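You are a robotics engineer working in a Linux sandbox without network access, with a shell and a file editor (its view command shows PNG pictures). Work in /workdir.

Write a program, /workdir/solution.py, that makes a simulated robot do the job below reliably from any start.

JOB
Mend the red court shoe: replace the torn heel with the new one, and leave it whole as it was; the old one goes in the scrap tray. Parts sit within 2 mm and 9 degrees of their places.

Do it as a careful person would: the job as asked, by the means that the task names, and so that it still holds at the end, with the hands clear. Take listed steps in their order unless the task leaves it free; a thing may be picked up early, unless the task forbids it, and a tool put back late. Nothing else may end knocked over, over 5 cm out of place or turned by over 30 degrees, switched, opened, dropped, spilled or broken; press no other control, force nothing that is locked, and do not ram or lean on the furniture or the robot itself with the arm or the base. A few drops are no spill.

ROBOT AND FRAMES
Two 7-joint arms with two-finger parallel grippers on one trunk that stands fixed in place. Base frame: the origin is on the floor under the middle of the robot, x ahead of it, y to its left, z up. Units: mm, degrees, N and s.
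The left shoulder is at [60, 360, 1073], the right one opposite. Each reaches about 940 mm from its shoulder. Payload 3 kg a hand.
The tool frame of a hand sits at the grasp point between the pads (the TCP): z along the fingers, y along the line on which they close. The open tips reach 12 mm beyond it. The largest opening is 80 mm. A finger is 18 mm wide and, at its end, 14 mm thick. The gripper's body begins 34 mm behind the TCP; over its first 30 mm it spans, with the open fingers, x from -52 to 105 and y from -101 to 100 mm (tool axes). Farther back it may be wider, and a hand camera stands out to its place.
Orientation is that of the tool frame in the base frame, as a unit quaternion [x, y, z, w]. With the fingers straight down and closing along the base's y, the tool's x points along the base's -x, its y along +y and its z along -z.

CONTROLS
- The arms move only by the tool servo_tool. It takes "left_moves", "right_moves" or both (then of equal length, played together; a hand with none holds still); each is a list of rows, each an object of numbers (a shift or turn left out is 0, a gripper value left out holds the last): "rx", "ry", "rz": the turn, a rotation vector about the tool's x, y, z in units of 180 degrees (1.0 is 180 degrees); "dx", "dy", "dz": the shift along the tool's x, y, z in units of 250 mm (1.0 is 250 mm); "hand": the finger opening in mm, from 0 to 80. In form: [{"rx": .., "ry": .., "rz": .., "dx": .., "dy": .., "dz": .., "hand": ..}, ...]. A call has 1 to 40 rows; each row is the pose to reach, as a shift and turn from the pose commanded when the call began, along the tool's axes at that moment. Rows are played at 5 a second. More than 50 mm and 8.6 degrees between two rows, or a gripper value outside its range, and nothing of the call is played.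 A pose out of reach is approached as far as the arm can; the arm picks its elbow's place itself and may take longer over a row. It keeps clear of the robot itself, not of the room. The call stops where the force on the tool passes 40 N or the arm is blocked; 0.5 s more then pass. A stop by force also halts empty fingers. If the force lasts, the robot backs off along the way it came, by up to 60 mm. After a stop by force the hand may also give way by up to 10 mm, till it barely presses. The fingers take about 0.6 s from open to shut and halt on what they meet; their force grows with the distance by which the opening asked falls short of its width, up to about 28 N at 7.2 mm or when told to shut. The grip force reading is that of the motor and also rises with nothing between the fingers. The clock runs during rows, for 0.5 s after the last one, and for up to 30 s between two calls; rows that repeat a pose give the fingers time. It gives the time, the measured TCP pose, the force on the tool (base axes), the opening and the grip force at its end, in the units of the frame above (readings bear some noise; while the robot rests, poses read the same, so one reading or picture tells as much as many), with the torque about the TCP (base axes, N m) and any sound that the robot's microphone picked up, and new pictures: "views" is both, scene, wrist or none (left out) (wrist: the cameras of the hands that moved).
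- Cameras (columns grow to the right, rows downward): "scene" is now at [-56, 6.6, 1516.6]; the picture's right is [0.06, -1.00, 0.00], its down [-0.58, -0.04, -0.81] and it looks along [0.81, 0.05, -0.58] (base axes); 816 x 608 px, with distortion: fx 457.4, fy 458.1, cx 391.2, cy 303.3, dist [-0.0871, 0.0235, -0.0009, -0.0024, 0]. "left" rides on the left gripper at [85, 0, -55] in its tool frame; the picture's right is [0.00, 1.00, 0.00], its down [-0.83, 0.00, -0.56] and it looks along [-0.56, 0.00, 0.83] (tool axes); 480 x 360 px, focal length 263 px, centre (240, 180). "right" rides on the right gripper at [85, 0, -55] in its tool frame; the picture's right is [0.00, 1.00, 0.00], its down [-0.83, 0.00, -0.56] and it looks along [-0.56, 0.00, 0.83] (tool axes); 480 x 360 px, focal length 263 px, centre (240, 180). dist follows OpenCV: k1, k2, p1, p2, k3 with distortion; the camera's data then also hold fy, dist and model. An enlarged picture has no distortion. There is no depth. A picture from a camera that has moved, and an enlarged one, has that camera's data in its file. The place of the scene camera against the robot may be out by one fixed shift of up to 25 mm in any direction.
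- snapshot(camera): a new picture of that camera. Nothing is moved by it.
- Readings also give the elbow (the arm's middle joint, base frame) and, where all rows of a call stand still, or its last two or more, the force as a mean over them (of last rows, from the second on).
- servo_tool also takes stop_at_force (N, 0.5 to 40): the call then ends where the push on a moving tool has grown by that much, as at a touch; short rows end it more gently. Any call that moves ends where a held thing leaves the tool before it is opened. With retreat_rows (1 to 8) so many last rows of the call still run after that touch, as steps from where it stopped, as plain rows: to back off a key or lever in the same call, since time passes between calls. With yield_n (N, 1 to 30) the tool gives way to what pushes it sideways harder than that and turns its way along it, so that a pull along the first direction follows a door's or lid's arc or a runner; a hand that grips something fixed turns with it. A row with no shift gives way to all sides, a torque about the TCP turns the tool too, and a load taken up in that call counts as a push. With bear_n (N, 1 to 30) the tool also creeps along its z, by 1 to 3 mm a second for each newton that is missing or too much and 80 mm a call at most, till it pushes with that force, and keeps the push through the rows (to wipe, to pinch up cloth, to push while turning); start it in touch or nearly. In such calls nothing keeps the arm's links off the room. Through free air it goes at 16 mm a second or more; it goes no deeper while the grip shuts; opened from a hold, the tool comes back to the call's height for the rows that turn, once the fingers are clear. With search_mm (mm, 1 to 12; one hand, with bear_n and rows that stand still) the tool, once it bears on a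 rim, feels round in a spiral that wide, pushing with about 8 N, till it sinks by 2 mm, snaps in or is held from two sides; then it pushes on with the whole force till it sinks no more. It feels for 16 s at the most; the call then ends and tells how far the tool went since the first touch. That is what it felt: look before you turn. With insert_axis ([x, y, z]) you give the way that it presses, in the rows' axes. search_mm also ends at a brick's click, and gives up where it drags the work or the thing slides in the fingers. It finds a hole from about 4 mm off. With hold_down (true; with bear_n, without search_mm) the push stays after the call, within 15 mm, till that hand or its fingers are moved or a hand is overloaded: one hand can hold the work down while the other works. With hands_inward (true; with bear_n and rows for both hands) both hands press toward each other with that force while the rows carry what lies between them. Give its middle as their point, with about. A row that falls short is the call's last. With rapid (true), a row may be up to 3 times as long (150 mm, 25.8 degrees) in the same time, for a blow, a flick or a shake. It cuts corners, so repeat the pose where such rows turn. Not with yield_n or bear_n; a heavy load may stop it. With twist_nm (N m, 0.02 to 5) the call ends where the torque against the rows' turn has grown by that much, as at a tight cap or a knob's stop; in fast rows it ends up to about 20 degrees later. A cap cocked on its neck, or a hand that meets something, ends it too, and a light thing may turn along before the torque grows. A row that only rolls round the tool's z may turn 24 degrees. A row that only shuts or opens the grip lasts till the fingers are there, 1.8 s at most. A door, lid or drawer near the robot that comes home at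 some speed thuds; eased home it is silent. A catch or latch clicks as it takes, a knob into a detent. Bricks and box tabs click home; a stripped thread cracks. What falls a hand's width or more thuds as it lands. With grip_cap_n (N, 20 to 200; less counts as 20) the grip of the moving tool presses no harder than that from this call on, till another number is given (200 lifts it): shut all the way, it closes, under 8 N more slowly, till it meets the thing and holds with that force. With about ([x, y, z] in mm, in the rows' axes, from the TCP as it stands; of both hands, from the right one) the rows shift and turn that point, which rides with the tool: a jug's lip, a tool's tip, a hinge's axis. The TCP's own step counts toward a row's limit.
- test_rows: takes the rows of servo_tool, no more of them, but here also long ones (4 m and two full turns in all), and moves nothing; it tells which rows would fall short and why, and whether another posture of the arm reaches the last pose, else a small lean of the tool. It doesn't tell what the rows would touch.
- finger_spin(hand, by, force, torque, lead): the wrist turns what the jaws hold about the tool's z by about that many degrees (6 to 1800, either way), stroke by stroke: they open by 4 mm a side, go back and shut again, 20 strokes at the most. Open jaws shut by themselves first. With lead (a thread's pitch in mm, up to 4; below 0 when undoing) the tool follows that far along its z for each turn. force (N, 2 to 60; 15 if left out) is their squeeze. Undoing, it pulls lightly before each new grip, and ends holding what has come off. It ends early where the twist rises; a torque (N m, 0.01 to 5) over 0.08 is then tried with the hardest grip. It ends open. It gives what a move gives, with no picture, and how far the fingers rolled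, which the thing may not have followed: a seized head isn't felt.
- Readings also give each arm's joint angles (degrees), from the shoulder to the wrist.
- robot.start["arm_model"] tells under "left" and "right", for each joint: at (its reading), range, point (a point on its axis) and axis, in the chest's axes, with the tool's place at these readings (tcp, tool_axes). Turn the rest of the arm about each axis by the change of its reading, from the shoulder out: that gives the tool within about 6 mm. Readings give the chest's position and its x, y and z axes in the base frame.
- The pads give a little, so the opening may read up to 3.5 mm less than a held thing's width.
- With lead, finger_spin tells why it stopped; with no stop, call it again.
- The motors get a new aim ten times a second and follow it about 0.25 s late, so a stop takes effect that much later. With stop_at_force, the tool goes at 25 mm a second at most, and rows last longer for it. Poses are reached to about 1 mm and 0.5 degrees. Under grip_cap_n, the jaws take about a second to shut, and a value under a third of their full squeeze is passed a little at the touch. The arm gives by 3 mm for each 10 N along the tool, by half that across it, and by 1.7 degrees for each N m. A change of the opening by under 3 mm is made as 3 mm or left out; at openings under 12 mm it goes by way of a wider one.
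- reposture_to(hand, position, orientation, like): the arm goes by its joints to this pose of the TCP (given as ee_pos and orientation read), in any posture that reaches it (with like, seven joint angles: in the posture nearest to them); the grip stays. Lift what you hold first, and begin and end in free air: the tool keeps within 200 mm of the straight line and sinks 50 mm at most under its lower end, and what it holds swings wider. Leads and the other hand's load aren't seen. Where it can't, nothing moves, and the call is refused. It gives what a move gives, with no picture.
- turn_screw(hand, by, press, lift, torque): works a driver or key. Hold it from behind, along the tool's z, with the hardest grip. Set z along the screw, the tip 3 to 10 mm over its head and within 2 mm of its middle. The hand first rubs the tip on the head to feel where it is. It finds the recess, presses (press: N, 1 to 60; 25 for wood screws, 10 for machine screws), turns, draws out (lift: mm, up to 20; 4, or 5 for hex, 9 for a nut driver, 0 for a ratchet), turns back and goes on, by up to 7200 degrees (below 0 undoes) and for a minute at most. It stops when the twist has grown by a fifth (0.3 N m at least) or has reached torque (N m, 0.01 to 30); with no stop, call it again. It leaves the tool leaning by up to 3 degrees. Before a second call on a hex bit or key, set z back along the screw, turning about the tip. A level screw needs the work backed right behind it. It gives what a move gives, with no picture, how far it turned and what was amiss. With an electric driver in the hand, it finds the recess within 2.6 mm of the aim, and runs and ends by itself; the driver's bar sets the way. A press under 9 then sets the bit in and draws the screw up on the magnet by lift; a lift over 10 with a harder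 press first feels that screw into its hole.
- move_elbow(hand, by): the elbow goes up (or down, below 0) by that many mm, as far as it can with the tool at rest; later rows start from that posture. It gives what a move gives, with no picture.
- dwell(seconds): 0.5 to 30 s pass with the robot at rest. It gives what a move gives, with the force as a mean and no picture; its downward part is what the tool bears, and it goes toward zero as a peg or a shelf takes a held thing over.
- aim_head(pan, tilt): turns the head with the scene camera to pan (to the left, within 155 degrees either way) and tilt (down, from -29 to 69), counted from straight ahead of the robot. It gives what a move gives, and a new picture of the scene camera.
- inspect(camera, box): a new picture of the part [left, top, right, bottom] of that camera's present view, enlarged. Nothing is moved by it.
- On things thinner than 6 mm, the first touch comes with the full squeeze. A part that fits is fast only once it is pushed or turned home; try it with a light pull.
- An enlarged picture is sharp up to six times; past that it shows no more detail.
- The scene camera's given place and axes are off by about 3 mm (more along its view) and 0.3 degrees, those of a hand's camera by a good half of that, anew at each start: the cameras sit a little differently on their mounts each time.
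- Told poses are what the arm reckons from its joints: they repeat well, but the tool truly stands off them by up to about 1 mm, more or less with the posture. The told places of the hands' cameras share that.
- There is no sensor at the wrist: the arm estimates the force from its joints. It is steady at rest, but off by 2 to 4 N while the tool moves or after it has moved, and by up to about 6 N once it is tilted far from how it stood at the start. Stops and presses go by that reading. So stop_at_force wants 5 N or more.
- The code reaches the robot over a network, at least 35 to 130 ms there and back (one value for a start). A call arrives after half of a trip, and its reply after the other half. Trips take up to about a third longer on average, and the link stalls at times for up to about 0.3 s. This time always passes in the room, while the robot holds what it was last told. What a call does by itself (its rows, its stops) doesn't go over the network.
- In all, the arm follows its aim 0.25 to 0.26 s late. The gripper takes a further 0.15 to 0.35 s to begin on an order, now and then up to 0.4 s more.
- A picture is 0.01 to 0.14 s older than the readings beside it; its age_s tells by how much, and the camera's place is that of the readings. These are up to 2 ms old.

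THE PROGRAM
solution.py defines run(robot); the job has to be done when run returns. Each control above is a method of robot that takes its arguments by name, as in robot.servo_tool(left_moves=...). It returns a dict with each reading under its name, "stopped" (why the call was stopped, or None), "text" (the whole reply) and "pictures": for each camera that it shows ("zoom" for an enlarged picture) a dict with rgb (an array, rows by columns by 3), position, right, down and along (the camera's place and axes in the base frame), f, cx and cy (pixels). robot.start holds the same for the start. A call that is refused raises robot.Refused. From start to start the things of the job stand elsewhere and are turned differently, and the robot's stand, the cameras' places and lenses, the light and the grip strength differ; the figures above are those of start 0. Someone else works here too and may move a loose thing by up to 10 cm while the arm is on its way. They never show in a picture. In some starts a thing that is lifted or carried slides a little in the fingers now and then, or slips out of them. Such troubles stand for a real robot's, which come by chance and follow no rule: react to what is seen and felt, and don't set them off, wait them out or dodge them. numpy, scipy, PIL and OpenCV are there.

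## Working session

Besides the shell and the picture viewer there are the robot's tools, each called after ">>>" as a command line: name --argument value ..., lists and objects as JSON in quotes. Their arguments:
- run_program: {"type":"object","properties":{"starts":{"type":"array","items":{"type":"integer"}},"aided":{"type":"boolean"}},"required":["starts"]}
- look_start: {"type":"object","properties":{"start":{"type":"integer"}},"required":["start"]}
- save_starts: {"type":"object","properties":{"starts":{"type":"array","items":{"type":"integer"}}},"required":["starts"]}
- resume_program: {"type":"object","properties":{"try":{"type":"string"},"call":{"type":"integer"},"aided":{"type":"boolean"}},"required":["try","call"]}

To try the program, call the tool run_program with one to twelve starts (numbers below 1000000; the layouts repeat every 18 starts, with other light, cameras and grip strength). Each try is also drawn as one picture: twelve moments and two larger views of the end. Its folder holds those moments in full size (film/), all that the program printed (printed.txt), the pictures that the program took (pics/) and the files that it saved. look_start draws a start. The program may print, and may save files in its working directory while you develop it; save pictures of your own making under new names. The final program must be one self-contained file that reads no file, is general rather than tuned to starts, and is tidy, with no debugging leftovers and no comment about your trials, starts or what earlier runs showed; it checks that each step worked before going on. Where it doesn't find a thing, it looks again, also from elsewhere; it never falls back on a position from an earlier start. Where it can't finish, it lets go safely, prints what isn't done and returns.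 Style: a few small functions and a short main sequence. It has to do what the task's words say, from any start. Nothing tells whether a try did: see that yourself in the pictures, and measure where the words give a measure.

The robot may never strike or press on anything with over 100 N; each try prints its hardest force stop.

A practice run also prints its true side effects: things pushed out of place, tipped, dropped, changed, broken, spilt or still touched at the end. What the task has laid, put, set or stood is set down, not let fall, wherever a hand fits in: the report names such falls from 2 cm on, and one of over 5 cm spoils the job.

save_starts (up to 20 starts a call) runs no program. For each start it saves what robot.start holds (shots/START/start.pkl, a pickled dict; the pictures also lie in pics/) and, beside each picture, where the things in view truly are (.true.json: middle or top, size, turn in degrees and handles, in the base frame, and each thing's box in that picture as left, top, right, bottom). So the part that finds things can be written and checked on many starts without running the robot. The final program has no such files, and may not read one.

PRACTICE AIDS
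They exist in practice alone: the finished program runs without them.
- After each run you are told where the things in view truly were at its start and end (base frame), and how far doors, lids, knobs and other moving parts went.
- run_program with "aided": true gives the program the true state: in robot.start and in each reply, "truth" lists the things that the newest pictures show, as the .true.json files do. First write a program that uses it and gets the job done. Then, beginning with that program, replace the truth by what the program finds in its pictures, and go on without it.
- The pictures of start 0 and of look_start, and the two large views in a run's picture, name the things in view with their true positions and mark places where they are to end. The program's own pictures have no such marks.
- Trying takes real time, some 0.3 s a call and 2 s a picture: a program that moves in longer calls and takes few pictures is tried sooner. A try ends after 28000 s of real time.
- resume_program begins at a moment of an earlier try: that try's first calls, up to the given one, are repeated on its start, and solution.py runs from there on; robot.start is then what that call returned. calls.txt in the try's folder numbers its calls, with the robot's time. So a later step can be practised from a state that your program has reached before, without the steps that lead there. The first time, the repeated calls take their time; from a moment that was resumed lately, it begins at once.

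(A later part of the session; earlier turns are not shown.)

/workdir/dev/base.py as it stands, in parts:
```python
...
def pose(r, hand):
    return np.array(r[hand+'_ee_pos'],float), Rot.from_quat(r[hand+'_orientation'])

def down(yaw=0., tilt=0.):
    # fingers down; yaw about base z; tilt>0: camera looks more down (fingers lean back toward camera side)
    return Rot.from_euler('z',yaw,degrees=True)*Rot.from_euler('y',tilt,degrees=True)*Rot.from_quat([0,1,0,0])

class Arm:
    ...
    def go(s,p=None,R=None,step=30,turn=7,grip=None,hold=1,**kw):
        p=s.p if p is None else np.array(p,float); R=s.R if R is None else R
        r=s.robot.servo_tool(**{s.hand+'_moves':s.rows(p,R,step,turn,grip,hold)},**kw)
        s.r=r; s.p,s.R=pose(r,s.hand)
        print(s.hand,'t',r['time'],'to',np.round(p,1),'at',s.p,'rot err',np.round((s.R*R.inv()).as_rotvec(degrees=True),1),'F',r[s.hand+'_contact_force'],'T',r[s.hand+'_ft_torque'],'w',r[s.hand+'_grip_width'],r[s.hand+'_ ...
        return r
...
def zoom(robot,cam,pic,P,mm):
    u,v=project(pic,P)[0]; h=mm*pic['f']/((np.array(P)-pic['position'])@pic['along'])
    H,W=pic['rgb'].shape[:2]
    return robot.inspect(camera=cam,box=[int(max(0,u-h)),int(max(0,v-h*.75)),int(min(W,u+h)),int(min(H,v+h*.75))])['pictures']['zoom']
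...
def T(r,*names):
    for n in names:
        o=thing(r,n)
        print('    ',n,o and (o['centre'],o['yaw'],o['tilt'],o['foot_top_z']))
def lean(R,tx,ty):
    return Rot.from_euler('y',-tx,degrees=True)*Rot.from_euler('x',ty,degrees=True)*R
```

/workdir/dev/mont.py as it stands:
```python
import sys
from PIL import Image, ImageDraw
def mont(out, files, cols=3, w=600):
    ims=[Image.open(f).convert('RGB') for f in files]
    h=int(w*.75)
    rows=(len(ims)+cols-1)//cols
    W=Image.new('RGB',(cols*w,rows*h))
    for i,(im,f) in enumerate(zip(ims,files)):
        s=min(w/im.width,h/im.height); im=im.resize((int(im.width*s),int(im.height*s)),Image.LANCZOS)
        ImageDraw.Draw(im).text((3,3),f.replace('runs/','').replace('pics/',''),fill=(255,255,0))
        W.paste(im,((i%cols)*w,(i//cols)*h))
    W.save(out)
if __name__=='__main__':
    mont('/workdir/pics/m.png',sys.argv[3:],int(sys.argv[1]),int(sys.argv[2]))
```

```bash
cd /workdir; D=$(ls -d runs/* | tail -1); cat $D/printed.txt | cut -c1-260; ls $D/pics/*.png | xargs -n1 basename | tr '\n' ' '
```

```text
left t 3.8 to [ 650.  100. 1150.] at [ 650.    99.9 1150.1] rot err [-0.1  0.2  0. ] F [-1.1, -0.2, -0.7] T [-0.04, -0.18, 0.04] w 0.0 18.9 stop  []
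left t 6.0 to [ 765.   -36.5 1050. ] at [ 765.1  -36.7 1049.5] rot err [ 0.  -0.1  0.1] F [-1.0, 1.2, -1.1] T [-0.12, -0.29, -0.11] w 0.0 19.9 stop  []
left t 9.5 to [765.  -36.5 995. ] at [ 765.1  -36.3 1016.7] rot err [-0.1 -0.2  0.1] F [-0.3, 0.3, -0.8] T [-0.02, -0.11, 0.08] w 0.0 19.5 stop stopped in row 14 (left hand): the force on the tool changed by as much as was asked; the commanded pose now l []
left t 10.9 to [ 765.1  -36.3 1010.7] at [ 765.   -36.4 1016.5] rot err [ 0.3 -0.1 -0.4] F [-0.9, 0.6, 6.8] T [0.06, -0.1, 0.06] w 0.0 19.9 stop  []
right t 14.4 to [ 761.  -226.5 1060.5] at [ 760.9 -226.1 1060.3] rot err [-0.1 -0.1  0. ] F [-0.7, -0.2, -0.5] T [0.24, -0.07, 0.04] w 44.9 0.1 stop  []
right hand would fall short: row 17 (row 17: the arm would meet the other arm; short by 10.0 mm and 0.0 degrees; no clear posture reaches the last pose from here; it does with the tool turned by [11.0, -11.0, 0.0] degrees about the base axes)
right t 19.6 to [ 761.  -126.5 1040.5] at [ 761.  -126.9 1041. ] rot err [-0.1 -0.1 -0.2] F [-0.5, -1.2, 1.3] T [0.12, -0.2, 0.05] w 44.9 0.1 stop  []
right t 21.9 to [ 761.  -126.5 1020.5] at [ 762.  -126.6 1023.3] rot err [0.6 0.4 0.2] F [2.2, 0.0, 5.2] T [0.39, 0.09, -0.18] w 44.9 0.0 stop  []
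right t 24.1 to [ 761.  -126.5 1020.5] at [ 761.1 -127.9 1020.4] rot err [-0.1 -0.1 -0.6] F [5.1, -1.9, 5.2] T [0.25, 0.09, -0.22] w 25.2 27.9 stop  []
right t 25.3 to [ 761.1 -127.9 1022.4] at [ 761.3 -127.9 1020.4] rot err [-0.1  0.1 -0.3] F [5.5, -1.0, 2.4] T [0.09, 0.08, -0.31] w 25.2 27.8 stop  []
   L [764.0, -36.7, 1016.5] [-2.5, 0.5, 6.8]
     small heel tip ([761.0, -126.0, 1006.0], 90.0, 1, [995.0, 1016.0])
     torn heel ([761.0, -126.0, 984.0], 90.0, 0, [961.0, 1007.0])
     red court shoe ([762.0, -35.0, 945.0], 90.0, 0, [874.0, 1016.0])
right t 26.5 to [ 761.3 -127.9 1022.4] at [ 761.2 -127.9 1020.4] rot err [-0.2  0.   0. ] F [6.5, -0.6, -0.6] T [0.13, 0.19, -0.35] w 25.2 28.3 stop  []
   L [763.7, -36.9, 1016.4] [-4.6, 1.5, 6.7]
     small heel tip ([761.0, -126.0, 1006.0], 90.0, 0, [995.0, 1016.0])
     torn heel ([760.0, -126.0, 984.0], 90.0, 0, [961.0, 1007.0])
     red court shoe ([762.0, -35.0, 945.0], 90.0, 0, [874.0, 1016.0])
right t 27.9 to [ 761.2 -127.9 1022.4] at [ 761.1 -128.  1020.5] rot err [-0.2  0.1  0. ] F [7.0, -0.5, -3.6] T [0.11, 0.15, -0.36] w 25.2 27.7 stop  []
   L [763.6, -37.0, 1016.4] [-5.0, 1.5, 6.8]
     small heel tip ([761.0, -127.0, 1006.0], 90.0, 1, [995.0, 1016.0])
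     torn heel ([760.0, -126.0, 984.0], 90.0, 0, [961.0, 1007.0])
     red court shoe ([762.0, -35.0, 945.0], 90.0, 0, [874.0, 1016.0])
right t 29.1 to [ 761.1 -128.  1022.5] at [ 760.8 -128.1 1020.5] rot err [-0.1  0.2  0.2] F [7.8, -1.4, -6.4] T [0.02, 0.14, -0.37] w 25.2 28.2 stop  []
   L [763.3, -37.3, 1016.2] [-6.3, 1.3, 6.8]
     small heel tip ([761.0, -127.0, 1006.0], 91.0, 1, [995.0, 1016.0])
     torn heel ([760.0, -126.0, 984.0], 90.0, 0, [961.0, 1007.0])
     red court shoe ([762.0, -35.0, 945.0], 90.0, 0, [874.0, 1016.0])
right t 30.3 to [ 760.8 -128.1 1022.5] at [ 760.6 -128.  1020.6] rot err [-0.1  0.4  0.1] F [7.8, -1.3, -9.5] T [0.07, 0.14, -0.39] w 25.2 28.2 stop  []
   L [763.2, -37.3, 1016.2] [-6.9, 1.5, 6.8]
     small heel tip ([760.0, -127.0, 1006.0], 91.0, 1, [995.0, 1016.0])
     torn heel ([760.0, -126.0, 984.0], 90.0, 0, [961.0, 1008.0])
     red court shoe ([762.0, -35.0, 945.0], 90.0, 0, [874.0, 1016.0])
right t 31.7 to [ 760.6 -128.  1022.6] at [ 760.7 -127.6 1021.3] rot err [ 0.   0.2 -0.1] F [6.3, -0.9, -11.9] T [0.06, 0.09, -0.29] w 25.2 27.8 stop  []
   L [763.2, -37.0, 1016.5] [-7.1, 1.9, 7.1]
     small heel tip ([761.0, -126.0, 1006.0], 90.0, 1, [996.0, 1017.0])
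     torn heel ([760.0, -126.0, 985.0], 90.0, 0, [961.0, 1008.0])
     red court shoe ([762.0, -35.0, 945.0], 90.0, 0, [873.0, 1017.0])
right t 33.2 to [ 760.7 -127.6 1023.3] at [ 760.8 -127.5 1022.3] rot err [ 0.2 -0.3  0.1] F [7.8, 1.3, -14.4] T [0.1, 0.22, -0.35] w 25.2 27.9 stop  []
   L [762.9, -37.1, 1016.5] [-8.4, 2.4, 7.2]
     small heel tip ([761.0, -126.0, 1008.0], 91.0, 0, [997.0, 1018.0])
     torn heel ([760.0, -125.0, 985.0], 90.0, 0, [962.0, 1009.0])
     red court shoe ([762.0, -35.0, 945.0], 90.0, 0, [874.0, 1017.0])
right t 34.6 to [ 760.8 -127.5 1024.3] at [ 760.2 -126.7 1033.2] rot err [ 0.2 -0.8  0.7] F [1.1, -0.7, -0.9] T [0.16, 0.11, 0.03] w 25.2 28.2 stop  ['heard: pop']
   L [763.5, -37.4, 1015.9] [-3.3, -0.5, 5.9]
     small heel tip ([760.0, -125.0, 1018.0], 91.0, 1, [1008.0, 1029.0])
     torn heel ([761.0, -125.0, 984.0], 90.0, 0, [961.0, 1007.0])
     red court shoe ([762.0, -35.0, 945.0], 90.0, 0, [874.0, 1016.0])
right t 35.8 to [ 760.2 -126.7 1035.2] at [ 759.7 -126.6 1035. ] rot err [ 0.2 -0.3  0.2] F [1.0, -0.8, -0.6] T [0.08, 0.18, -0.02] w 25.2 28.1 stop  []
   L [763.5, -37.4, 1015.8] [-3.6, -0.3, 6.2]
     small heel tip ([759.0, -125.0, 1020.0], 91.0, 0, [1010.0, 1031.0])
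     torn heel ([761.0, -125.0, 984.0], 90.0, 0, [961.0, 1007.0])
     red court shoe ([762.0, -35.0, 945.0], 90.0, 0, [874.0, 1016.0])
right t 37.0 to [ 759.7 -126.6 1037. ] at [ 760.1 -126.5 1037.6] rot err [-0.4  0.1 -0.4] F [-0.3, -1.4, -0.2] T [0.09, 0.03, -0.06] w 25.2 27.5 stop  []
   L [763.5, -37.4, 1015.8] [-3.6, -0.2, 6.1]
     small heel tip ([760.0, -125.0, 1023.0], 90.0, 1, [1013.0, 1033.0])
     torn heel ([761.0, -125.0, 984.0], 90.0, 0, [961.0, 1007.0])
     red court shoe ([762.0, -35.0, 945.0], 90.0, 0, [874.0, 1016.0])
right t 38.0 to [ 760.1 -126.5 1037.6] at [ 759.8 -126.6 1037.9] rot err [-0.   0.   0.1] F [-0.2, -1.4, -0.2] T [0.13, 0.08, -0.05] w 25.2 28.1 stop  []
000_left.png 000_right.png 000_scene.png 005_left.png 005_scene.png 006_right.png 006_scene.png 008_right.png 008_scene.png 011_right.png 013_right.png 014_right.png 015_right.png 016_right.png 018_right.png 019_right.png 020_right.png 021_right.png 023_right.png 024_right.png 024_scene.png 
```

```bash
cd /workdir; P=runs/005_start0/pics; python3 - <<'EOF'
from PIL import Image
P='/workdir/runs/005_start0/pics/'
Image.open(P+'024_scene.png').crop((300,130,600,355)).resize((900,675),Image.LANCZOS).save('/workdir/pics/a.png')
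Image.open(P+'006_scene.png').crop((300,130,600,355)).resize((900,675),Image.LANCZOS).save('/workdir/pics/b.png')
EOF
python3 dev/mont.py 2 700 pics/a.png pics/b.png $P/006_right.png $P/024_right.png
```

```text
(no output)
```

View /workdir/pics/m.png

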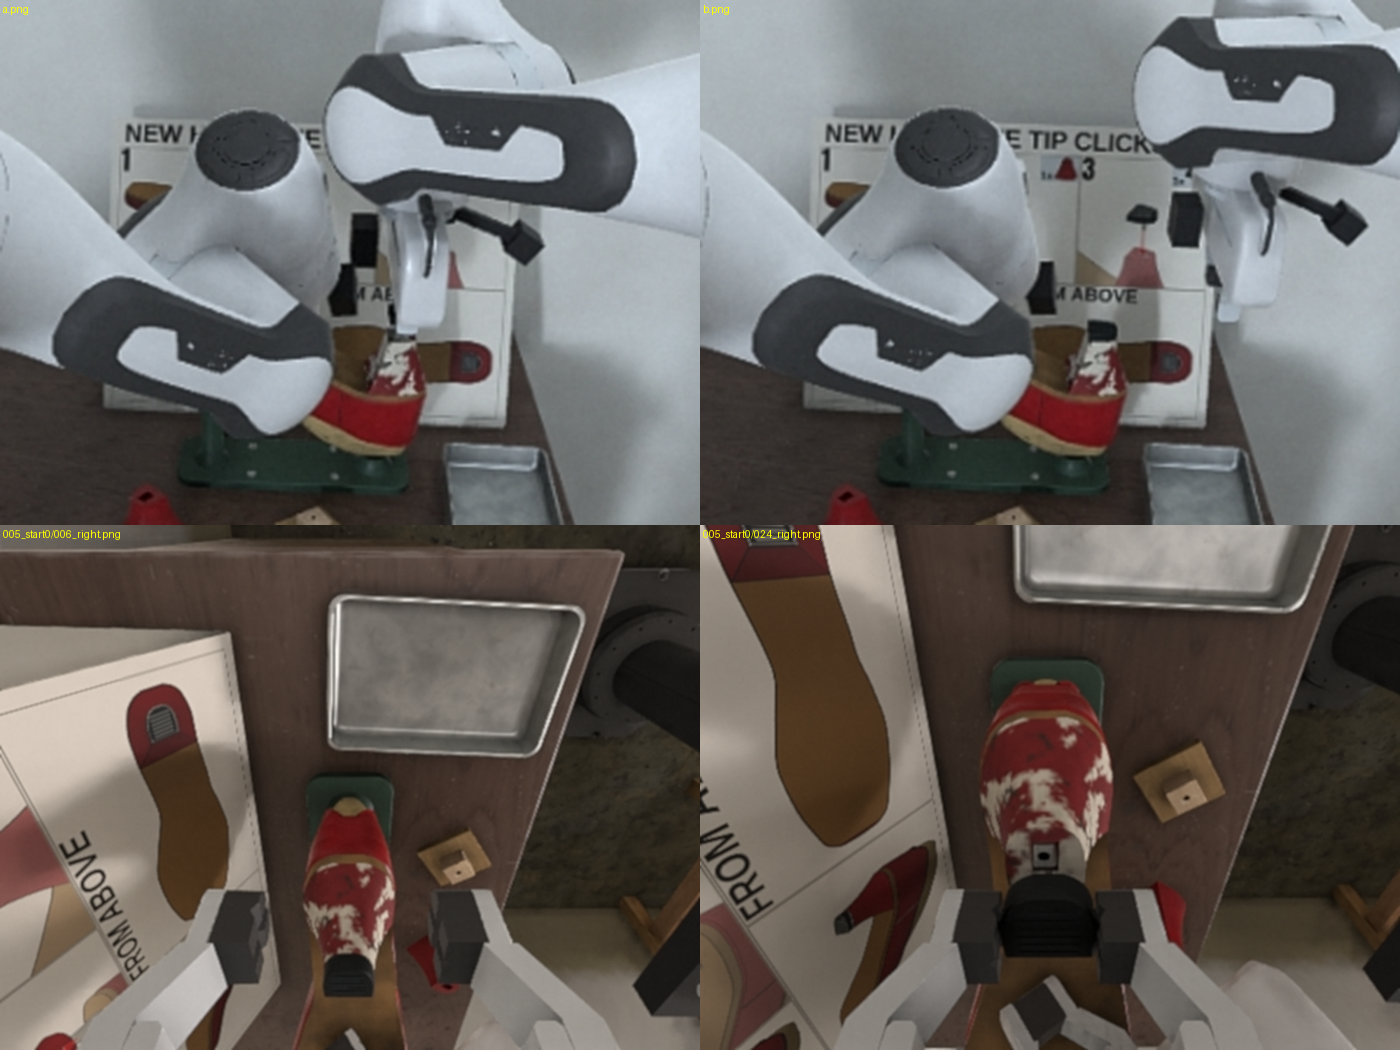

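```bash
cd /workdir; python3 - <<'EOF'
import re
s=open('dev/base.py').read()
s=s.replace("""        s.r=r; s.p,s.R=pose(r,s.hand)
""","""        s.r=r; s.m,s.M=pose(r,s.hand)
        if r['stopped'] or 'bear_n' in kw: s.p,s.R=s.m,s.M
        else: s.p,s.R=p,R
""")
s=s.replace("'at',s.p,'rot err',np.round((s.R*R.inv())","'at',s.m,'re',np.round((s.M*R.inv())").replace("[:110]","[:400]").replace("'T',r[s.hand+'_ft_torque'],","")
s=s.replace("print(s.hand,'t',r['time']","print(s.hand[0],r['time']")
open('dev/base.py','w').write(s)
EOF
cat > dev/e5.py <<'EOF'
def G(yaw,t=15): return down(yaw,-t)
def run(robot):
    R=Arm(robot,'right'); L=Arm(robot,'left')
    top=np.array([761,-126.5,1016.])
    Z=np.array([0,0,1.])
    g=G(90); P=top+[0,1,-7.5]-g.apply([0,0,12.3])
    RL=lean(down(-90),40,-10)
    Q=np.array([765,-126.5+100,1050])
    L.go([650,100,1150],RL,grip=0)
    L.go(Q,RL)
    r=L.go(Q-[0,0,55],RL,step=3,stop_at_force=5)
    r=L.go(L.p-[0,0,12],RL,step=2)
    R.go(P+[0,-30,40],g,grip=45)
    r=R.go(P,g,step=5,stop_at_force=8)
    if r['stopped']: return
    r=R.go(P,g,grip=0,hold=5,views='wrist')
    r=R.go(P+Z*25,g,step=2,views='wrist')
    print('   L',r['left_ee_pos'],r['left_contact_force'])
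    T(r,'small heel tip','torn heel','red court shoe')
    zoom(robot,'right',r['pictures']['right'],top+Z*5,35)
    L.go(Q+[0,0,20],RL); L.go([560,250,1150],down(0),grip=80)
    off=P-top
    B=np.array([663,-54,874.])
    g0=G(0); off0=(g0*g.inv()).apply(off)
    R.go([640,-90,1080],g0)
    r=R.go(B+Z*(8+20)+off0,g0,step=20,views='wrist')
    zoom(robot,'right',r['pictures']['right'],B+Z*5,35)
    r=R.go(B+Z*(8-2)+off0,g0,step=2,stop_at_force=6,views='wrist')
    zoom(robot,'right',r['pictures']['right'],B+Z*5,35)
    T(r,'small heel tip','drilled block')
    r=R.go(grip=45,hold=4,views='wrist')
    r=R.go(R.p+Z*40,g0,views='wrist')
    T(r,'small heel tip','drilled block')
    zoom(robot,'right',r['pictures']['right'],B+Z*5,35)
    R.go([640,-90,1080],g0)
    P=top+[0,1,-8-16]-g.apply([0,0,12.3])
    r=R.go(P+Z*50,g,grip=60,views='wrist')
    zoom(robot,'right',r['pictures']['right'],top-Z*8,25)
    r=R.go(P,g,step=5,stop_at_force=8)
    r=R.go(P,g,grip=0,hold=5,views='wrist')
    T(r,'torn heel','red court shoe')
    for h in (5,15,30,60):
        r=R.go(P+Z*h,g,step=4,views='wrist')
        T(r,'torn heel','red court shoe')
    zoom(robot,'right',r['pictures']['right'],top-Z*0,50)
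EOF
cat dev/base.py dev/e5.py > solution.py
```

```text
(no output)
```

>>> run_program --starts '[0]' --aided true

```text
start 0: the program ran to its end; ended at 58 s after 29 calls; force stops 0; side effects: re worn is still touched; picture: runs/006_start0/film.png
truly, at the start (base frame, mm): new heel middle [657.0, 96.0, 873.0], turned -39.0 degrees; small heel tip middle [761.0, -126.0, 1006.0], turned 90.0 degrees; torn heel middle [761.0, -126.0, 984.0], turned 90.0 degrees; scrap tray top [700.0, -228.0, 854.0], turned -93.0 degrees; red court shoe middle [762.0, -35.0, 945.0], turned 90.0 degrees; scrap tray middle [700.0, -228.0, 864.0], turned -93.0 degrees
truly, at the end (base frame, mm): new heel middle [657.0, 96.0, 873.0], turned -39.0 degrees; small heel tip middle [662.0, -54.0, 872.0], turned 1.0 degrees; torn heel middle [760.0, -126.0, 1045.0], turned 90.0 degrees; scrap tray top [700.0, -228.0, 854.0], turned -93.0 degrees; red court shoe middle [762.0, -35.0, 945.0], turned 90.0 degrees; leaflet middle [940.0, -48.0, 983.0], turned -91.0 degrees; scrap tray middle [700.0, -228.0, 864.0], turned -93.0 degrees; drilled block middle [663.0, -54.0, 862.0], turned -57.0 degrees; top stock chest drawer middle [755.0, 50.0, 723.0], slid to 0.0 (shut 0.0, open 343.0)
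truly, parts that move: top stock chest drawer slides from 0 (shut) to 343 (open) mm: 0 at the start, 0 to 0 on the way, 0 at the end; second stock chest drawer slides from 0 (shut) to 343 (open) mm: 0 at the start, 0 to 0 on the way, 0 at the end
o [660.8 -54.  906.4] at [661.2 -54.1 906.3] re [0.1 0.1 0.2] F [-0.6, -1.0, 0.0] w 25.2 27.5 stop  []
r 37.3 to [660.8 -54.  884.4] at [661.2 -54.  888.1] re [0.1 0.1 0.2] F [-1.1, -1.6, 1.9] w 25.2 28.2 stop stopped in row 11 (right hand): the force on the tool changed by as much as was asked; the commanded pose now lies on the row's line, as far along as the tool got []
     small heel tip ([662.0, -54.0, 872.0], 1.0, 0, [862.0, 883.0])
     drilled block ([663.0, -54.0, 862.0], -57.0, 0, [850.0, 874.0])
r 39.4 to [661.2 -54.  888.1] at [661.2 -54.  888.1] re [0. 0. 0.] F [-1.0, -1.6, 1.4] w 44.9 0.0 stop  []
r 40.6 to [661.2 -54.  928.1] at [661.  -54.6 927.9] re [ 0.2 -0.1 -0.3] F [0.5, -1.2, -0.3] w 44.9 0.1 stop  []
     small heel tip ([662.0, -54.0, 872.0], 1.0, 0, [862.0, 882.0])
     drilled block ([663.0, -54.0, 862.0], -57.0, 0, [850.0, 874.0])
r 42.8 to [ 640.  -90. 1080.] at [ 639.5  -90.  1079.9] re [ 0.2 -0.1 -0.3] F [0.7, -0.3, -0.6] w 44.9 0.1 stop  []
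r 46.2 to [ 761.  -128.7 1053.9] at [ 760.1 -129.3 1053.9] re [-0.  -0.1 -0.2] F [0.7, 0.0, -1.2] w 59.8 0.1 stop  []
r 49.2 to [ 761.  -128.7 1003.9] at [ 760.5 -129.2 1003.8] re [-0.  -0.1 -0.3] F [0.2, 0.0, 0.5] w 59.8 0.1 stop  []
r 51.4 to [ 761.  -128.7 1003.9] at [ 760.4 -129.2 1003.8] re [-0.  -0.1 -0.3] F [0.3, 0.0, 0.5] w 30.9 28.0 stop  []
     torn heel ([760.0, -126.0, 984.0], 90.0, 0, [961.0, 1008.0])
     red court shoe ([762.0, -35.0, 945.0], 90.0, 0, [874.0, 1016.0])
r 52.7 to [ 761.  -128.7 1008.9] at [ 760.2 -129.3 1008.5] re [-0.  -0.1 -0.3] F [0.7, 0.4, -2.0] w 30.9 28.4 stop  []
     torn heel ([760.0, -126.0, 989.0], 90.0, 0, [966.0, 1013.0])
     red court shoe ([762.0, -35.0, 945.0], 90.0, 0, [874.0, 1016.0])
r 54.1 to [ 761.  -128.7 1018.9] at [ 760.6 -129.3 1018.7] re [-0.  -0.1 -0.3] F [0.3, 0.3, -1.6] w 30.9 27.9 stop  []
     torn heel ([760.0, -126.0, 999.0], 90.0, 0, [976.0, 1023.0])
     red court shoe ([762.0, -35.0, 945.0], 90.0, 0, [874.0, 1016.0])
r 55.7 to [ 761.  -128.7 1033.9] at [ 760.4 -129.5 1034.1] re [-0.  -0.1 -0.3] F [0.5, -0.5, -1.7] w 30.9 27.6 stop  []
     torn heel ([760.0, -126.0, 1015.0], 90.0, 0, [991.0, 1038.0])
     red court shoe ([762.0, -35.0, 945.0], 90.0, 0, [874.0, 1016.0])
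r 58.1 to [ 761.  -128.7 1063.9] at [ 760.4 -129.2 1063.8] re [-0.  -0.1 -0.3] F [1.2, -0.7, -1.1] w 30.9 28.0 stop  []
     torn heel ([760.0, -126.0, 1045.0], 90.0, 0, [1021.0, 1068.0])
     red court shoe ([762.0, -35.0, 945.0], 90.0, 0, [874.0, 1016.0])
```

```bash
cd /workdir; D=$(ls -d runs/* | tail -1); head -n 28 $D/printed.txt | cut -c1-460; python3 dev/mont.py 3 560 $D/pics/*zoom.png
```

```text
l 3.8 to [ 650.  100. 1150.] at [ 649.6  100.  1149.7] re [0.1 0.1 0. ] F [-1.2, -0.2, -1.0] w 0.0 18.9 stop  []
l 6.0 to [ 765.   -26.5 1050. ] at [ 764.5  -27.1 1049.7] re [0.1 0.1 0. ] F [-1.3, 1.1, -1.2] w 0.0 19.9 stop  []
l 9.1 to [765.  -26.5 995. ] at [ 764.6  -26.9 1022.3] re [0.1 0.1 0. ] F [-0.9, 0.7, -0.8] w 0.0 19.5 stop stopped in row 12 (left hand): the force on the tool changed by as much as was asked; the commanded pose now lies on the row's line, as far along as the tool got []
l 11.1 to [ 764.6  -26.9 1010.3] at [ 764.4  -26.7 1022.1] re [-0.2 -0.5 -0.1] F [-1.4, 3.1, 15.6] w 0.0 19.4 stop  []
r 14.4 to [ 761.  -158.7 1060.4] at [ 760.5 -159.  1060.4] re [ 0.  -0.1 -0. ] F [-0.2, -0.1, 0.2] w 44.9 0.0 stop  []
r 17.6 to [ 761.  -128.7 1020.4] at [ 760.7 -128.9 1020.7] re [ 0.  -0.1 -0.2] F [-0.1, -0.9, 0.3] w 44.9 0.1 stop  []
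r 19.7 to [ 761.  -128.7 1020.4] at [ 760.9 -128.5 1021.5] re [-0.  -0.1 -0.2] F [0.5, -1.1, 1.5] w 25.2 27.9 stop  []
r 23.1 to [ 761.  -128.7 1045.4] at [ 760.6 -128.6 1045.3] re [-0.  -0.1 -0.2] F [0.2, -0.4, -0.9] w 25.2 28.0 stop  ['heard: pop']
   L [764.4, -27.1, 1022.0] [-1.4, 2.6, 15.3]
     small heel tip ([760.0, -126.0, 1030.0], 90.0, 0, [1019.0, 1040.0])
     torn heel ([761.0, -126.0, 984.0], 90.0, 0, [961.0, 1007.0])
     red court shoe ([762.0, -35.0, 945.0], 90.0, 0, [874.0, 1016.0])
l 24.4 to [ 765.   -26.5 1070. ] at [ 765.   -26.1 1070.2] re [-0. -0.  0.] F [-1.8, 1.3, -1.0] w 0.0 19.4 stop  []
l 28.2 to [ 560.  250. 1150.] at [ 560.2  251.  1149.4] re [ 0.  -0.2  0. ] F [-0.1, 0.4, -1.4] w 79.6 0.0 stop  []
r 31.6 to [ 640.  -90. 1080.] at [ 640.1  -89.4 1079.5] re [0.1 0.1 0.2] F [0.0, -0.4, -0.3] w 25.2 27.8 stop  []
r 34.4 to [660.8 -54.  906.4] at [661.2 -54.1 906.3] re [0.1 0.1 0.2] F [-0.6, -1.0, 0.0] w 25.2 27.5 stop  []
r 37.3 to [660.8 -54.  884.4] at [661.2 -54.  888.1] re [0.1 0.1 0.2] F [-1.1, -1.6, 1.9] w 25.2 28.2 stop stopped in row 11 (right hand): the force on the tool changed by as much as was asked; the commanded pose now lies on the row's line, as far along as the tool got []
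     small heel tip ([662.0, -54.0, 872.0], 1.0, 0, [862.0, 883.0])
     drilled block ([663.0, -54.0, 862.0], -57.0, 0, [850.0, 874.0])
r 39.4 to [661.2 -54.  888.1] at [661.2 -54.  888.1] re [0. 0. 0.] F [-1.0, -1.6, 1.4] w 44.9 0.0 stop  []
r 40.6 to [661.2 -54.  928.1] at [661.  -54.6 927.9] re [ 0.2 -0.1 -0.3] F [0.5, -1.2, -0.3] w 44.9 0.1 stop  []
     small heel tip ([662.0, -54.0, 872.0], 1.0, 0, [862.0, 882.0])
     drilled block ([663.0, -54.0, 862.0], -57.0, 0, [850.0, 874.0])
r 42.8 to [ 640.  -90. 1080.] at [ 639.5  -90.  1079.9] re [ 0.2 -0.1 -0.3] F [0.7, -0.3, -0.6] w 44.9 0.1 stop  []
r 46.2 to [ 761.  -128.7 1053.9] at [ 760.1 -129.3 1053.9] re [-0.  -0.1 -0.2] F [0.7, 0.0, -1.2] w 59.8 0.1 stop  []
r 49.2 to [ 761.  -128.7 1003.9] at [ 760.5 -129.2 1003.8] re [-0.  -0.1 -0.3] F [0.2, 0.0, 0.5] w 59.8 0.1 stop  []
r 51.4 to [ 761.  -128.7 1003.9] at [ 760.4 -129.2 1003.8] re [-0.  -0.1 -0.3] F [0.3, 0.0, 0.5] w 30.9 28.0 stop  []
     torn heel ([760.0, -126.0, 984.0], 90.0, 0, [961.0, 1008.0])
```

View /workdir/pics/m.png

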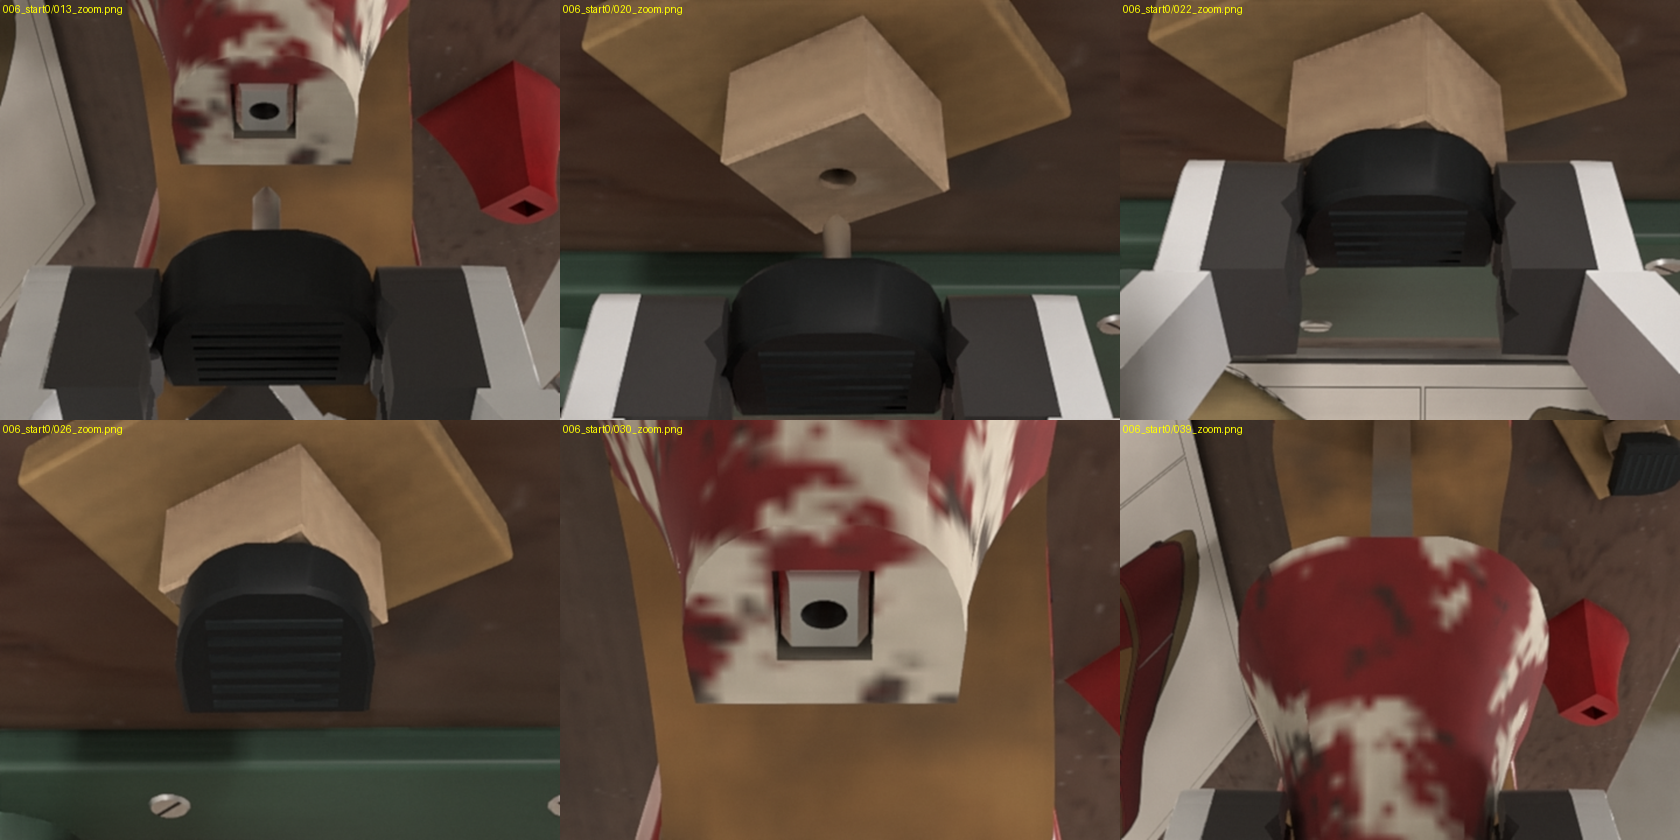

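```bash
cd /workdir; sed -i "s/\[:400\]/[:60]/" dev/base.py; cat > dev/e6.py <<'EOF'
def G(yaw,t=15): return down(yaw,-t)
def run(robot):
    R=Arm(robot,'right'); L=Arm(robot,'left')
    top=np.array([761,-126.5,1016.])
    Z=np.array([0,0,1.])
    g=G(90)
    P=top+[0,1,-8-16]-g.apply([0,0,12.3])
    for dx,dy,a in [(0,0,0),(1.5,0,0),(0,1.5,0),(0,-1.5,0),(2.5,0,0),(0,2.5,0),(0,0,5),(0,0,10)]:
        g=G(90+a)
        print('--',dx,dy,a)
        R.go(P+[dx,dy,52],g,step=10)
        r=R.go(P+[dx,dy,-3],g,step=3,stop_at_force=6,views='wrist')
        T(r,'torn heel')
    g=G(90)
    R.go(P+[0,0,52],g,step=10)
    r=R.go(P+[0,0,-3],g,step=3,stop_at_force=6)
    r=R.go(grip=60,hold=4)
    R.go(P+Z*70,g)
    g0=G(0)
    R.go([640,-90,1080],g0,grip=45)
    R.go([661.2,-54,920],g0)
    R.go([661.2,-54,887],g0,step=5)
    r=R.go(grip=0,hold=4)
    R.go([661.2,-54,920],g0,step=5)
    R.go([640,-90,1080],g0)
    P=np.array([760.9,-128.5,1020.6])
    R.go(P+Z*25,g)
    for dx,dy,a in [(0,0,0),(1.5,0,0),(0,1.5,0),(0,-1.5,0),(2.5,0,0),(0,2.5,0)]:
        print('--',dx,dy,a)
        R.go(P+[dx,dy,18],g,step=10)
        r=R.go(P+[dx,dy,-3],g,step=2,stop_at_force=5,views='wrist')
        T(r,'small heel tip')
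    R.go(P+Z*18,g)
    r=R.go(P+[0,0,-3],g,step=2,stop_at_force=5)
    for k in range(8):
        r=R.go(R.p-Z*2,g,step=1,views='wrist')
        T(r,'small heel tip')
EOF
cat dev/base.py dev/e6.py > solution.py
```

```text
(no output)
```

>>> resume_program --try "runs/006_start0" --call 29 --aided true

```text
start 0: the program ran to its end; ended at 160 s after 49 calls; force stops 0; side effects: re worn is still touched; re tip is still touched; picture: runs/007_start0/film.png
truly, at the start (base frame, mm): new heel middle [657.0, 96.0, 873.0], turned -39.0 degrees; small heel tip middle [761.0, -126.0, 1006.0], turned 90.0 degrees; torn heel middle [761.0, -126.0, 984.0], turned 90.0 degrees; scrap tray top [700.0, -228.0, 854.0], turned -93.0 degrees; red court shoe middle [762.0, -35.0, 945.0], turned 90.0 degrees; scrap tray middle [700.0, -228.0, 864.0], turned -93.0 degrees
truly, at the end (base frame, mm): new heel middle [657.0, 96.0, 873.0], turned -39.0 degrees; small heel tip middle [761.0, -126.0, 1007.0], turned 89.0 degrees; torn heel middle [761.0, -126.0, 984.0], turned 90.0 degrees; scrap tray top [700.0, -228.0, 854.0], turned -93.0 degrees; red court shoe middle [762.0, -35.0, 945.0], turned 90.0 degrees; scrap tray middle [700.0, -228.0, 864.0], turned -93.0 degrees; drilled block middle [662.0, -53.0, 862.0], turned -57.0 degrees; leaflet middle [940.0, -48.0, 983.0], turned -91.0 degrees; top stock chest drawer middle [755.0, 50.0, 723.0], slid to 0.0 (shut 0.0, open 343.0)
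truly, parts that move: top stock chest drawer slides from 0 (shut) to 343 (open) mm: 0 at the start, 0 to 0 on the way, 0 at the end; second stock chest drawer slides from 0 (shut) to 343 (open) mm: 0 at the start, 0 to 0 on the way, 0 at the end
 25.2 28.5 stop  []
r 143.8 to [ 763.4 -128.5 1017.6] at [ 763.  -128.5 1032.2] re [-0. -0.  0.] F [-0.1, -0.9, 1.2] w 25.2 27.9 stop stopped in row 5 (right hand): the force on the tool changed []
     small heel tip ([762.0, -127.0, 1017.0], 90.0, 3, [1006.0, 1029.0])
-- 0 2.5 0
r 144.8 to [ 760.9 -126.  1038.6] at [ 761.3 -126.1 1038.3] re [-0.  -0.   0.2] F [-0.2, -0.8, -0.3] w 25.2 28.1 stop  []
r 146.9 to [ 760.9 -126.  1017.6] at [ 761.7 -126.8 1029. ] re [-0. -0.  0.] F [-0.2, 0.6, 1.4] w 25.2 27.5 stop stopped in row 8 (right hand): the force on the tool changed []
     small heel tip ([761.0, -126.0, 1015.0], 90.0, 4, [1003.0, 1026.0])
r 148.0 to [ 760.9 -128.5 1038.6] at [ 760.4 -127.6 1039.3] re [-0. -0.  0.] F [1.0, 0.5, 0.8] w 25.2 27.8 stop  []
r 150.2 to [ 760.9 -128.5 1017.6] at [ 760.4 -127.2 1028.9] re [-0. -0.  0.] F [-0.3, 1.3, 2.1] w 25.2 27.8 stop stopped in row 8 (right hand): the force on the tool changed []
r 151.4 to [ 760.4 -127.2 1026.9] at [ 760.7 -127.5 1029. ] re [ 0.  -0.1  0.2] F [-0.4, 2.6, 5.1] w 25.2 28.0 stop  []
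     small heel tip ([760.0, -126.0, 1015.0], 90.0, 4, [1003.0, 1026.0])
r 152.6 to [ 760.4 -127.2 1024.9] at [ 760.2 -127.4 1028.2] re [ 0.1 -0.2 -0. ] F [-0.2, 1.3, 6.7] w 25.2 27.7 stop  []
     small heel tip ([760.0, -126.0, 1014.0], 90.0, 4, [1002.0, 1025.0])
r 153.8 to [ 760.4 -127.2 1022.9] at [ 760.8 -127.3 1026.1] re [ 0.1 -0.2 -0. ] F [-0.3, 1.5, 6.0] w 25.2 28.0 stop  []
     small heel tip ([760.0, -126.0, 1012.0], 90.0, 4, [1000.0, 1023.0])
r 155.0 to [ 760.4 -127.2 1020.9] at [ 761.1 -127.3 1025.7] re [ 0.1 -0.3 -0. ] F [0.1, 1.8, 8.4] w 25.2 28.2 stop  []
     small heel tip ([761.0, -126.0, 1011.0], 90.0, 4, [1000.0, 1023.0])
r 156.2 to [ 760.4 -127.2 1018.9] at [ 760.6 -127.2 1025.3] re [ 0.1 -0.3 -0. ] F [0.5, 1.8, 9.7] w 25.2 28.0 stop  []
     small heel tip ([760.0, -126.0, 1011.0], 90.0, 4, [1000.0, 1022.0])
r 157.4 to [ 760.4 -127.2 1016.9] at [ 761.3 -127.4 1024.6] re [ 0.2 -0.4 -0.1] F [0.9, 1.4, 12.4] w 25.2 28.0 stop  []
     small heel tip ([761.0, -126.0, 1010.0], 90.0, 4, [999.0, 1022.0])
r 158.6 to [ 760.4 -127.2 1014.9] at [ 761.4 -127.5 1024.2] re [ 0.3 -0.5 -0.1] F [0.8, 1.4, 14.8] w 25.2 28.2 stop  []
     small heel tip ([761.0, -126.0, 1010.0], 90.0, 4, [999.0, 1021.0])
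r 159.8 to [ 760.4 -127.2 1012.9] at [ 761.4 -127.7 1021.1] re [ 0.3 -0.5 -0.1] F [-0.3, 0.2, 13.9] w 25.2 27.4 stop  ['heard: snap']
     small heel tip ([761.0, -126.0, 1007.0], 89.0, 4, [995.0, 1018.0])
```

```bash
cd /workdir; D=$(ls -d runs/* | tail -1); head -n 70 $D/printed.txt | cut -c1-160 | grep -vE "^r.*(1055.9|1038.6)\] at"
```

```text
-- 0 0 0
r 63.8 to [ 761.  -128.7 1000.9] at [ 760.7 -128.9 1003.6] re [-0.  -0.2  0.1] F [-0.5, -1.0, 4.8] w 30.9 28.3 stop  []
     torn heel ([761.0, -126.0, 984.0], 90.0, 0, [961.0, 1008.0])
-- 1.5 0 0
r 70.5 to [ 762.5 -128.7 1000.9] at [ 762.  -128.7 1003.8] re [ 0.  -0.1  0.2] F [0.6, 0.9, 2.5] w 30.9 27.5 stop stopped in row 20 (right hand): the force on t
     torn heel ([762.0, -125.0, 984.0], 90.0, 0, [961.0, 1008.0])
-- 0 1.5 0
r 75.8 to [ 761.  -127.2 1000.9] at [ 761.9 -127.8 1023. ] re [-0.1 -0.1  0.2] F [1.0, -2.1, 0.0] w 30.6 28.1 stop stopped in row 13 (right hand): the force on 
     torn heel ([762.0, -125.0, 1004.0], 90.0, 3, [979.0, 1028.0])
-- 0 -1.5 0
r 82.1 to [ 761.  -130.2 1000.9] at [ 761.2 -129.  1004.1] re [ 0.   0.3 -0.3] F [1.7, 0.1, 1.9] w 30.6 28.3 stop stopped in row 20 (right hand): the force on t
     torn heel ([761.0, -126.0, 985.0], 90.0, 1, [961.0, 1008.0])
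-- 2.5 0 0
r 88.6 to [ 763.5 -128.7 1000.9] at [ 763.  -128.8 1004.6] re [-0.  -0.1 -0.3] F [-0.3, -0.8, 1.6] w 30.6 27.7 stop stopped in row 20 (right hand): the force on
     torn heel ([763.0, -126.0, 985.0], 90.0, 0, [961.0, 1008.0])
-- 0 2.5 0
r 92.0 to [ 761.  -126.2 1000.9] at [ 761.2 -126.  1049.6] re [-0.2 -0.   0.2] F [0.4, -1.0, 1.1] w 30.6 28.2 stop stopped in row 4 (right hand): the force on t
     torn heel ([761.0, -123.0, 1030.0], 90.0, 2, [1006.0, 1054.0])
-- 0 0 5
r 97.8 to [ 761.  -128.7 1000.9] at [ 761.3 -128.8 1003.9] re [ 0.2 -0.  -0.3] F [0.2, -0.1, 2.4] w 30.6 28.0 stop stopped in row 20 (right hand): the force on 
     torn heel ([761.0, -126.0, 984.0], 95.0, 0, [961.0, 1008.0])
-- 0 0 10
r 101.8 to [ 761.  -128.7 1000.9] at [ 762.3 -129.6 1042.5] re [ 0.  -0.1 -0.5] F [1.3, 0.3, 1.6] w 30.6 28.0 stop stopped in row 7 (right hand): the force on t
     torn heel ([762.0, -126.0, 1023.0], 99.0, 2, [998.0, 1047.0])
r 107.8 to [ 761.  -128.7 1000.9] at [ 760.1 -128.5 1004.4] re [0.3 0.1 0.7] F [1.1, -0.8, 1.5] w 30.6 27.3 stop stopped in row 20 (right hand): the force on th
r 109.8 to [ 760.1 -128.5 1004.4] at [ 760.1 -128.5 1004.4] re [-0.1  0.1  0. ] F [0.6, 0.1, 1.0] w 59.5 0.0 stop  []
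r 111.2 to [ 761.  -128.7 1073.9] at [ 761.  -128.3 1073.4] re [-0.2  0.1  0.3] F [0.6, -1.1, -0.4] w 59.5 0.0 stop  []
r 114.6 to [ 640.  -90. 1080.] at [ 639.9  -89.6 1080.2] re [-0.1 -0.1 -0.1] F [1.5, 0.1, -0.1] w 44.5 0.2 stop  []
r 116.6 to [661.2 -54.  920. ] at [661.2 -54.3 919.7] re [-0.1 -0.1 -0. ] F [0.6, -0.4, -0.1] w 44.5 0.0 stop  []
r 118.8 to [661.2 -54.  887. ] at [661.5 -54.2 887. ] re [-0.1 -0.1 -0. ] F [2.2, -0.9, 2.2] w 44.5 0.0 stop  []
r 121.2 to [661.2 -54.  887. ] at [661.4 -54.1 887.5] re [-0.1 -0.1 -0. ] F [2.0, -0.5, 3.9] w 24.1 28.1 stop  []
r 123.4 to [661.2 -54.  920. ] at [661.  -54.2 919.8] re [-0.1 -0.1 -0. ] F [0.3, -0.1, -1.2] w 24.1 28.5 stop  []
r 125.4 to [ 640.  -90. 1080.] at [ 639.8  -89.5 1080.1] re [-0.1 -0.1 -0. ] F [1.2, -0.1, -0.1] w 24.1 28.1 stop  []
r 128.9 to [ 760.9 -128.5 1045.6] at [ 761.  -128.4 1045.1] re [-0.   0.  -0.2] F [-0.6, -0.8, -0.6] w 24.8 28.2 stop  []
-- 0 0 0
r 132.1 to [ 760.9 -128.5 1017.6] at [ 761.3 -127.8 1028.9] re [-0.  0.  0.] F [0.4, 0.3, 2.0] w 25.2 27.8 stop stopped in row 8 (right hand): the force on the 
     small heel tip ([761.0, -126.0, 1014.0], 90.0, 2, [1003.0, 1025.0])
-- 1.5 0 0
r 135.2 to [ 762.4 -128.5 1017.6] at [ 762.1 -128.4 1029.1] re [-0. -0.  0.] F [0.3, -0.8, 1.4] w 25.2 27.8 stop stopped in row 8 (right hand): the force on the
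     small heel tip ([762.0, -127.0, 1014.0], 90.0, 2, [1003.0, 1025.0])
-- 0 1.5 0
r 138.4 to [ 760.9 -127.  1017.6] at [ 760.9 -127.5 1029.4] re [-0. -0.  0.] F [0.1, 0.7, 1.0] w 25.2 28.0 stop stopped in row 8 (right hand): the force on the 
     small heel tip ([760.0, -126.0, 1015.0], 90.0, 3, [1004.0, 1026.0])
-- 0 -1.5 0
r 141.2 to [ 760.9 -130.  1017.6] at [ 761.  -130.3 1032.2] re [-0. -0.  0.] F [0.8, -0.5, 0.5] w 25.2 27.8 stop stopped in row 6 (right hand): the force on the
     small heel tip ([761.0, -129.0, 1017.0], 90.0, 3, [1006.0, 1028.0])
-- 2.5 0 0
r 143.8 to [ 763.4 -128.5 1017.6] at [ 763.  -128.5 1032.2] re [-0. -0.  0.] F [-0.1, -0.9, 1.2] w 25.2 27.9 stop stopped in row 5 (right hand): the force on th
     small heel tip ([762.0, -127.0, 1017.0], 90.0, 3, [1006.0, 1029.0])
-- 0 2.5 0
r 146.9 to [ 760.9 -126.  1017.6] at [ 761.7 -126.8 1029. ] re [-0. -0.  0.] F [-0.2, 0.6, 1.4] w 25.2 27.5 stop stopped in row 8 (right hand): the force on the
     small heel tip ([761.0, -126.0, 1015.0], 90.0, 4, [1003.0, 1026.0])
r 150.2 to [ 760.9 -128.5 1017.6] at [ 760.4 -127.2 1028.9] re [-0. -0.  0.] F [-0.3, 1.3, 2.1] w 25.2 27.8 stop stopped in row 8 (right hand): the force on the
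r 151.4 to [ 760.4 -127.2 1026.9] at [ 760.7 -127.5 1029. ] re [ 0.  -0.1  0.2] F [-0.4, 2.6, 5.1] w 25.2 28.0 stop  []
```

```bash
cd /workdir; cat > dev/e7.py <<'EOF'
def G(yaw,t=15): return down(yaw,-t)
def run(robot):
    R=Arm(robot,'right'); L=Arm(robot,'left')
    Z=np.array([0,0,1.])
    N=np.array([657,96,873.]); B=np.array([663,-54,868.])
    out=[]
    def look(A,P,yaw,el,dist,mm,label,ext=None):
        g=G(yaw,90-el-34.1)
        cam=P-g.apply([-0.561,0,0.828])*dist
        p=cam-g.apply([85,0,-55])
        A.go(p+Z*50,g); r=A.go(p,g,hold=2,views='wrist')
        z=zoom(robot,A.hand,r['pictures'][A.hand],P,mm)
        out.append((label,z))
    L.go([600,120,1100])
    for yaw,el,d in [(-39,45,200),(-39,70,200),(0,80,200),(50,45,260),(-100,45,260),(-10,20,260),(-39,15,260),(50,20,260)]:
        look(L,N,yaw,el,d,50,'heel')
    L.go([550,250,1150],down(0))
    R.go([600,-80,1100])
    for yaw,el,d in [(0,45,200),(0,75,220),(30,25,240),(-30,45,220)]:
        look(R,B,yaw,el,d,50,'block')
    R.go([600,-80,1120])
    for yaw,el,d in [(90,45,160),(90,70,160),(0,45,160),(0,15,160),(45,30,160),(90,15,160)]:
        look(R,np.array([761,-126.5,1010]),yaw,el,d,32,'tip')
    pickle.dump(out,open('shapes.pkl','wb'))
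EOF
cat dev/base.py dev/e7.py > solution.py
```

```text
(no output)
```

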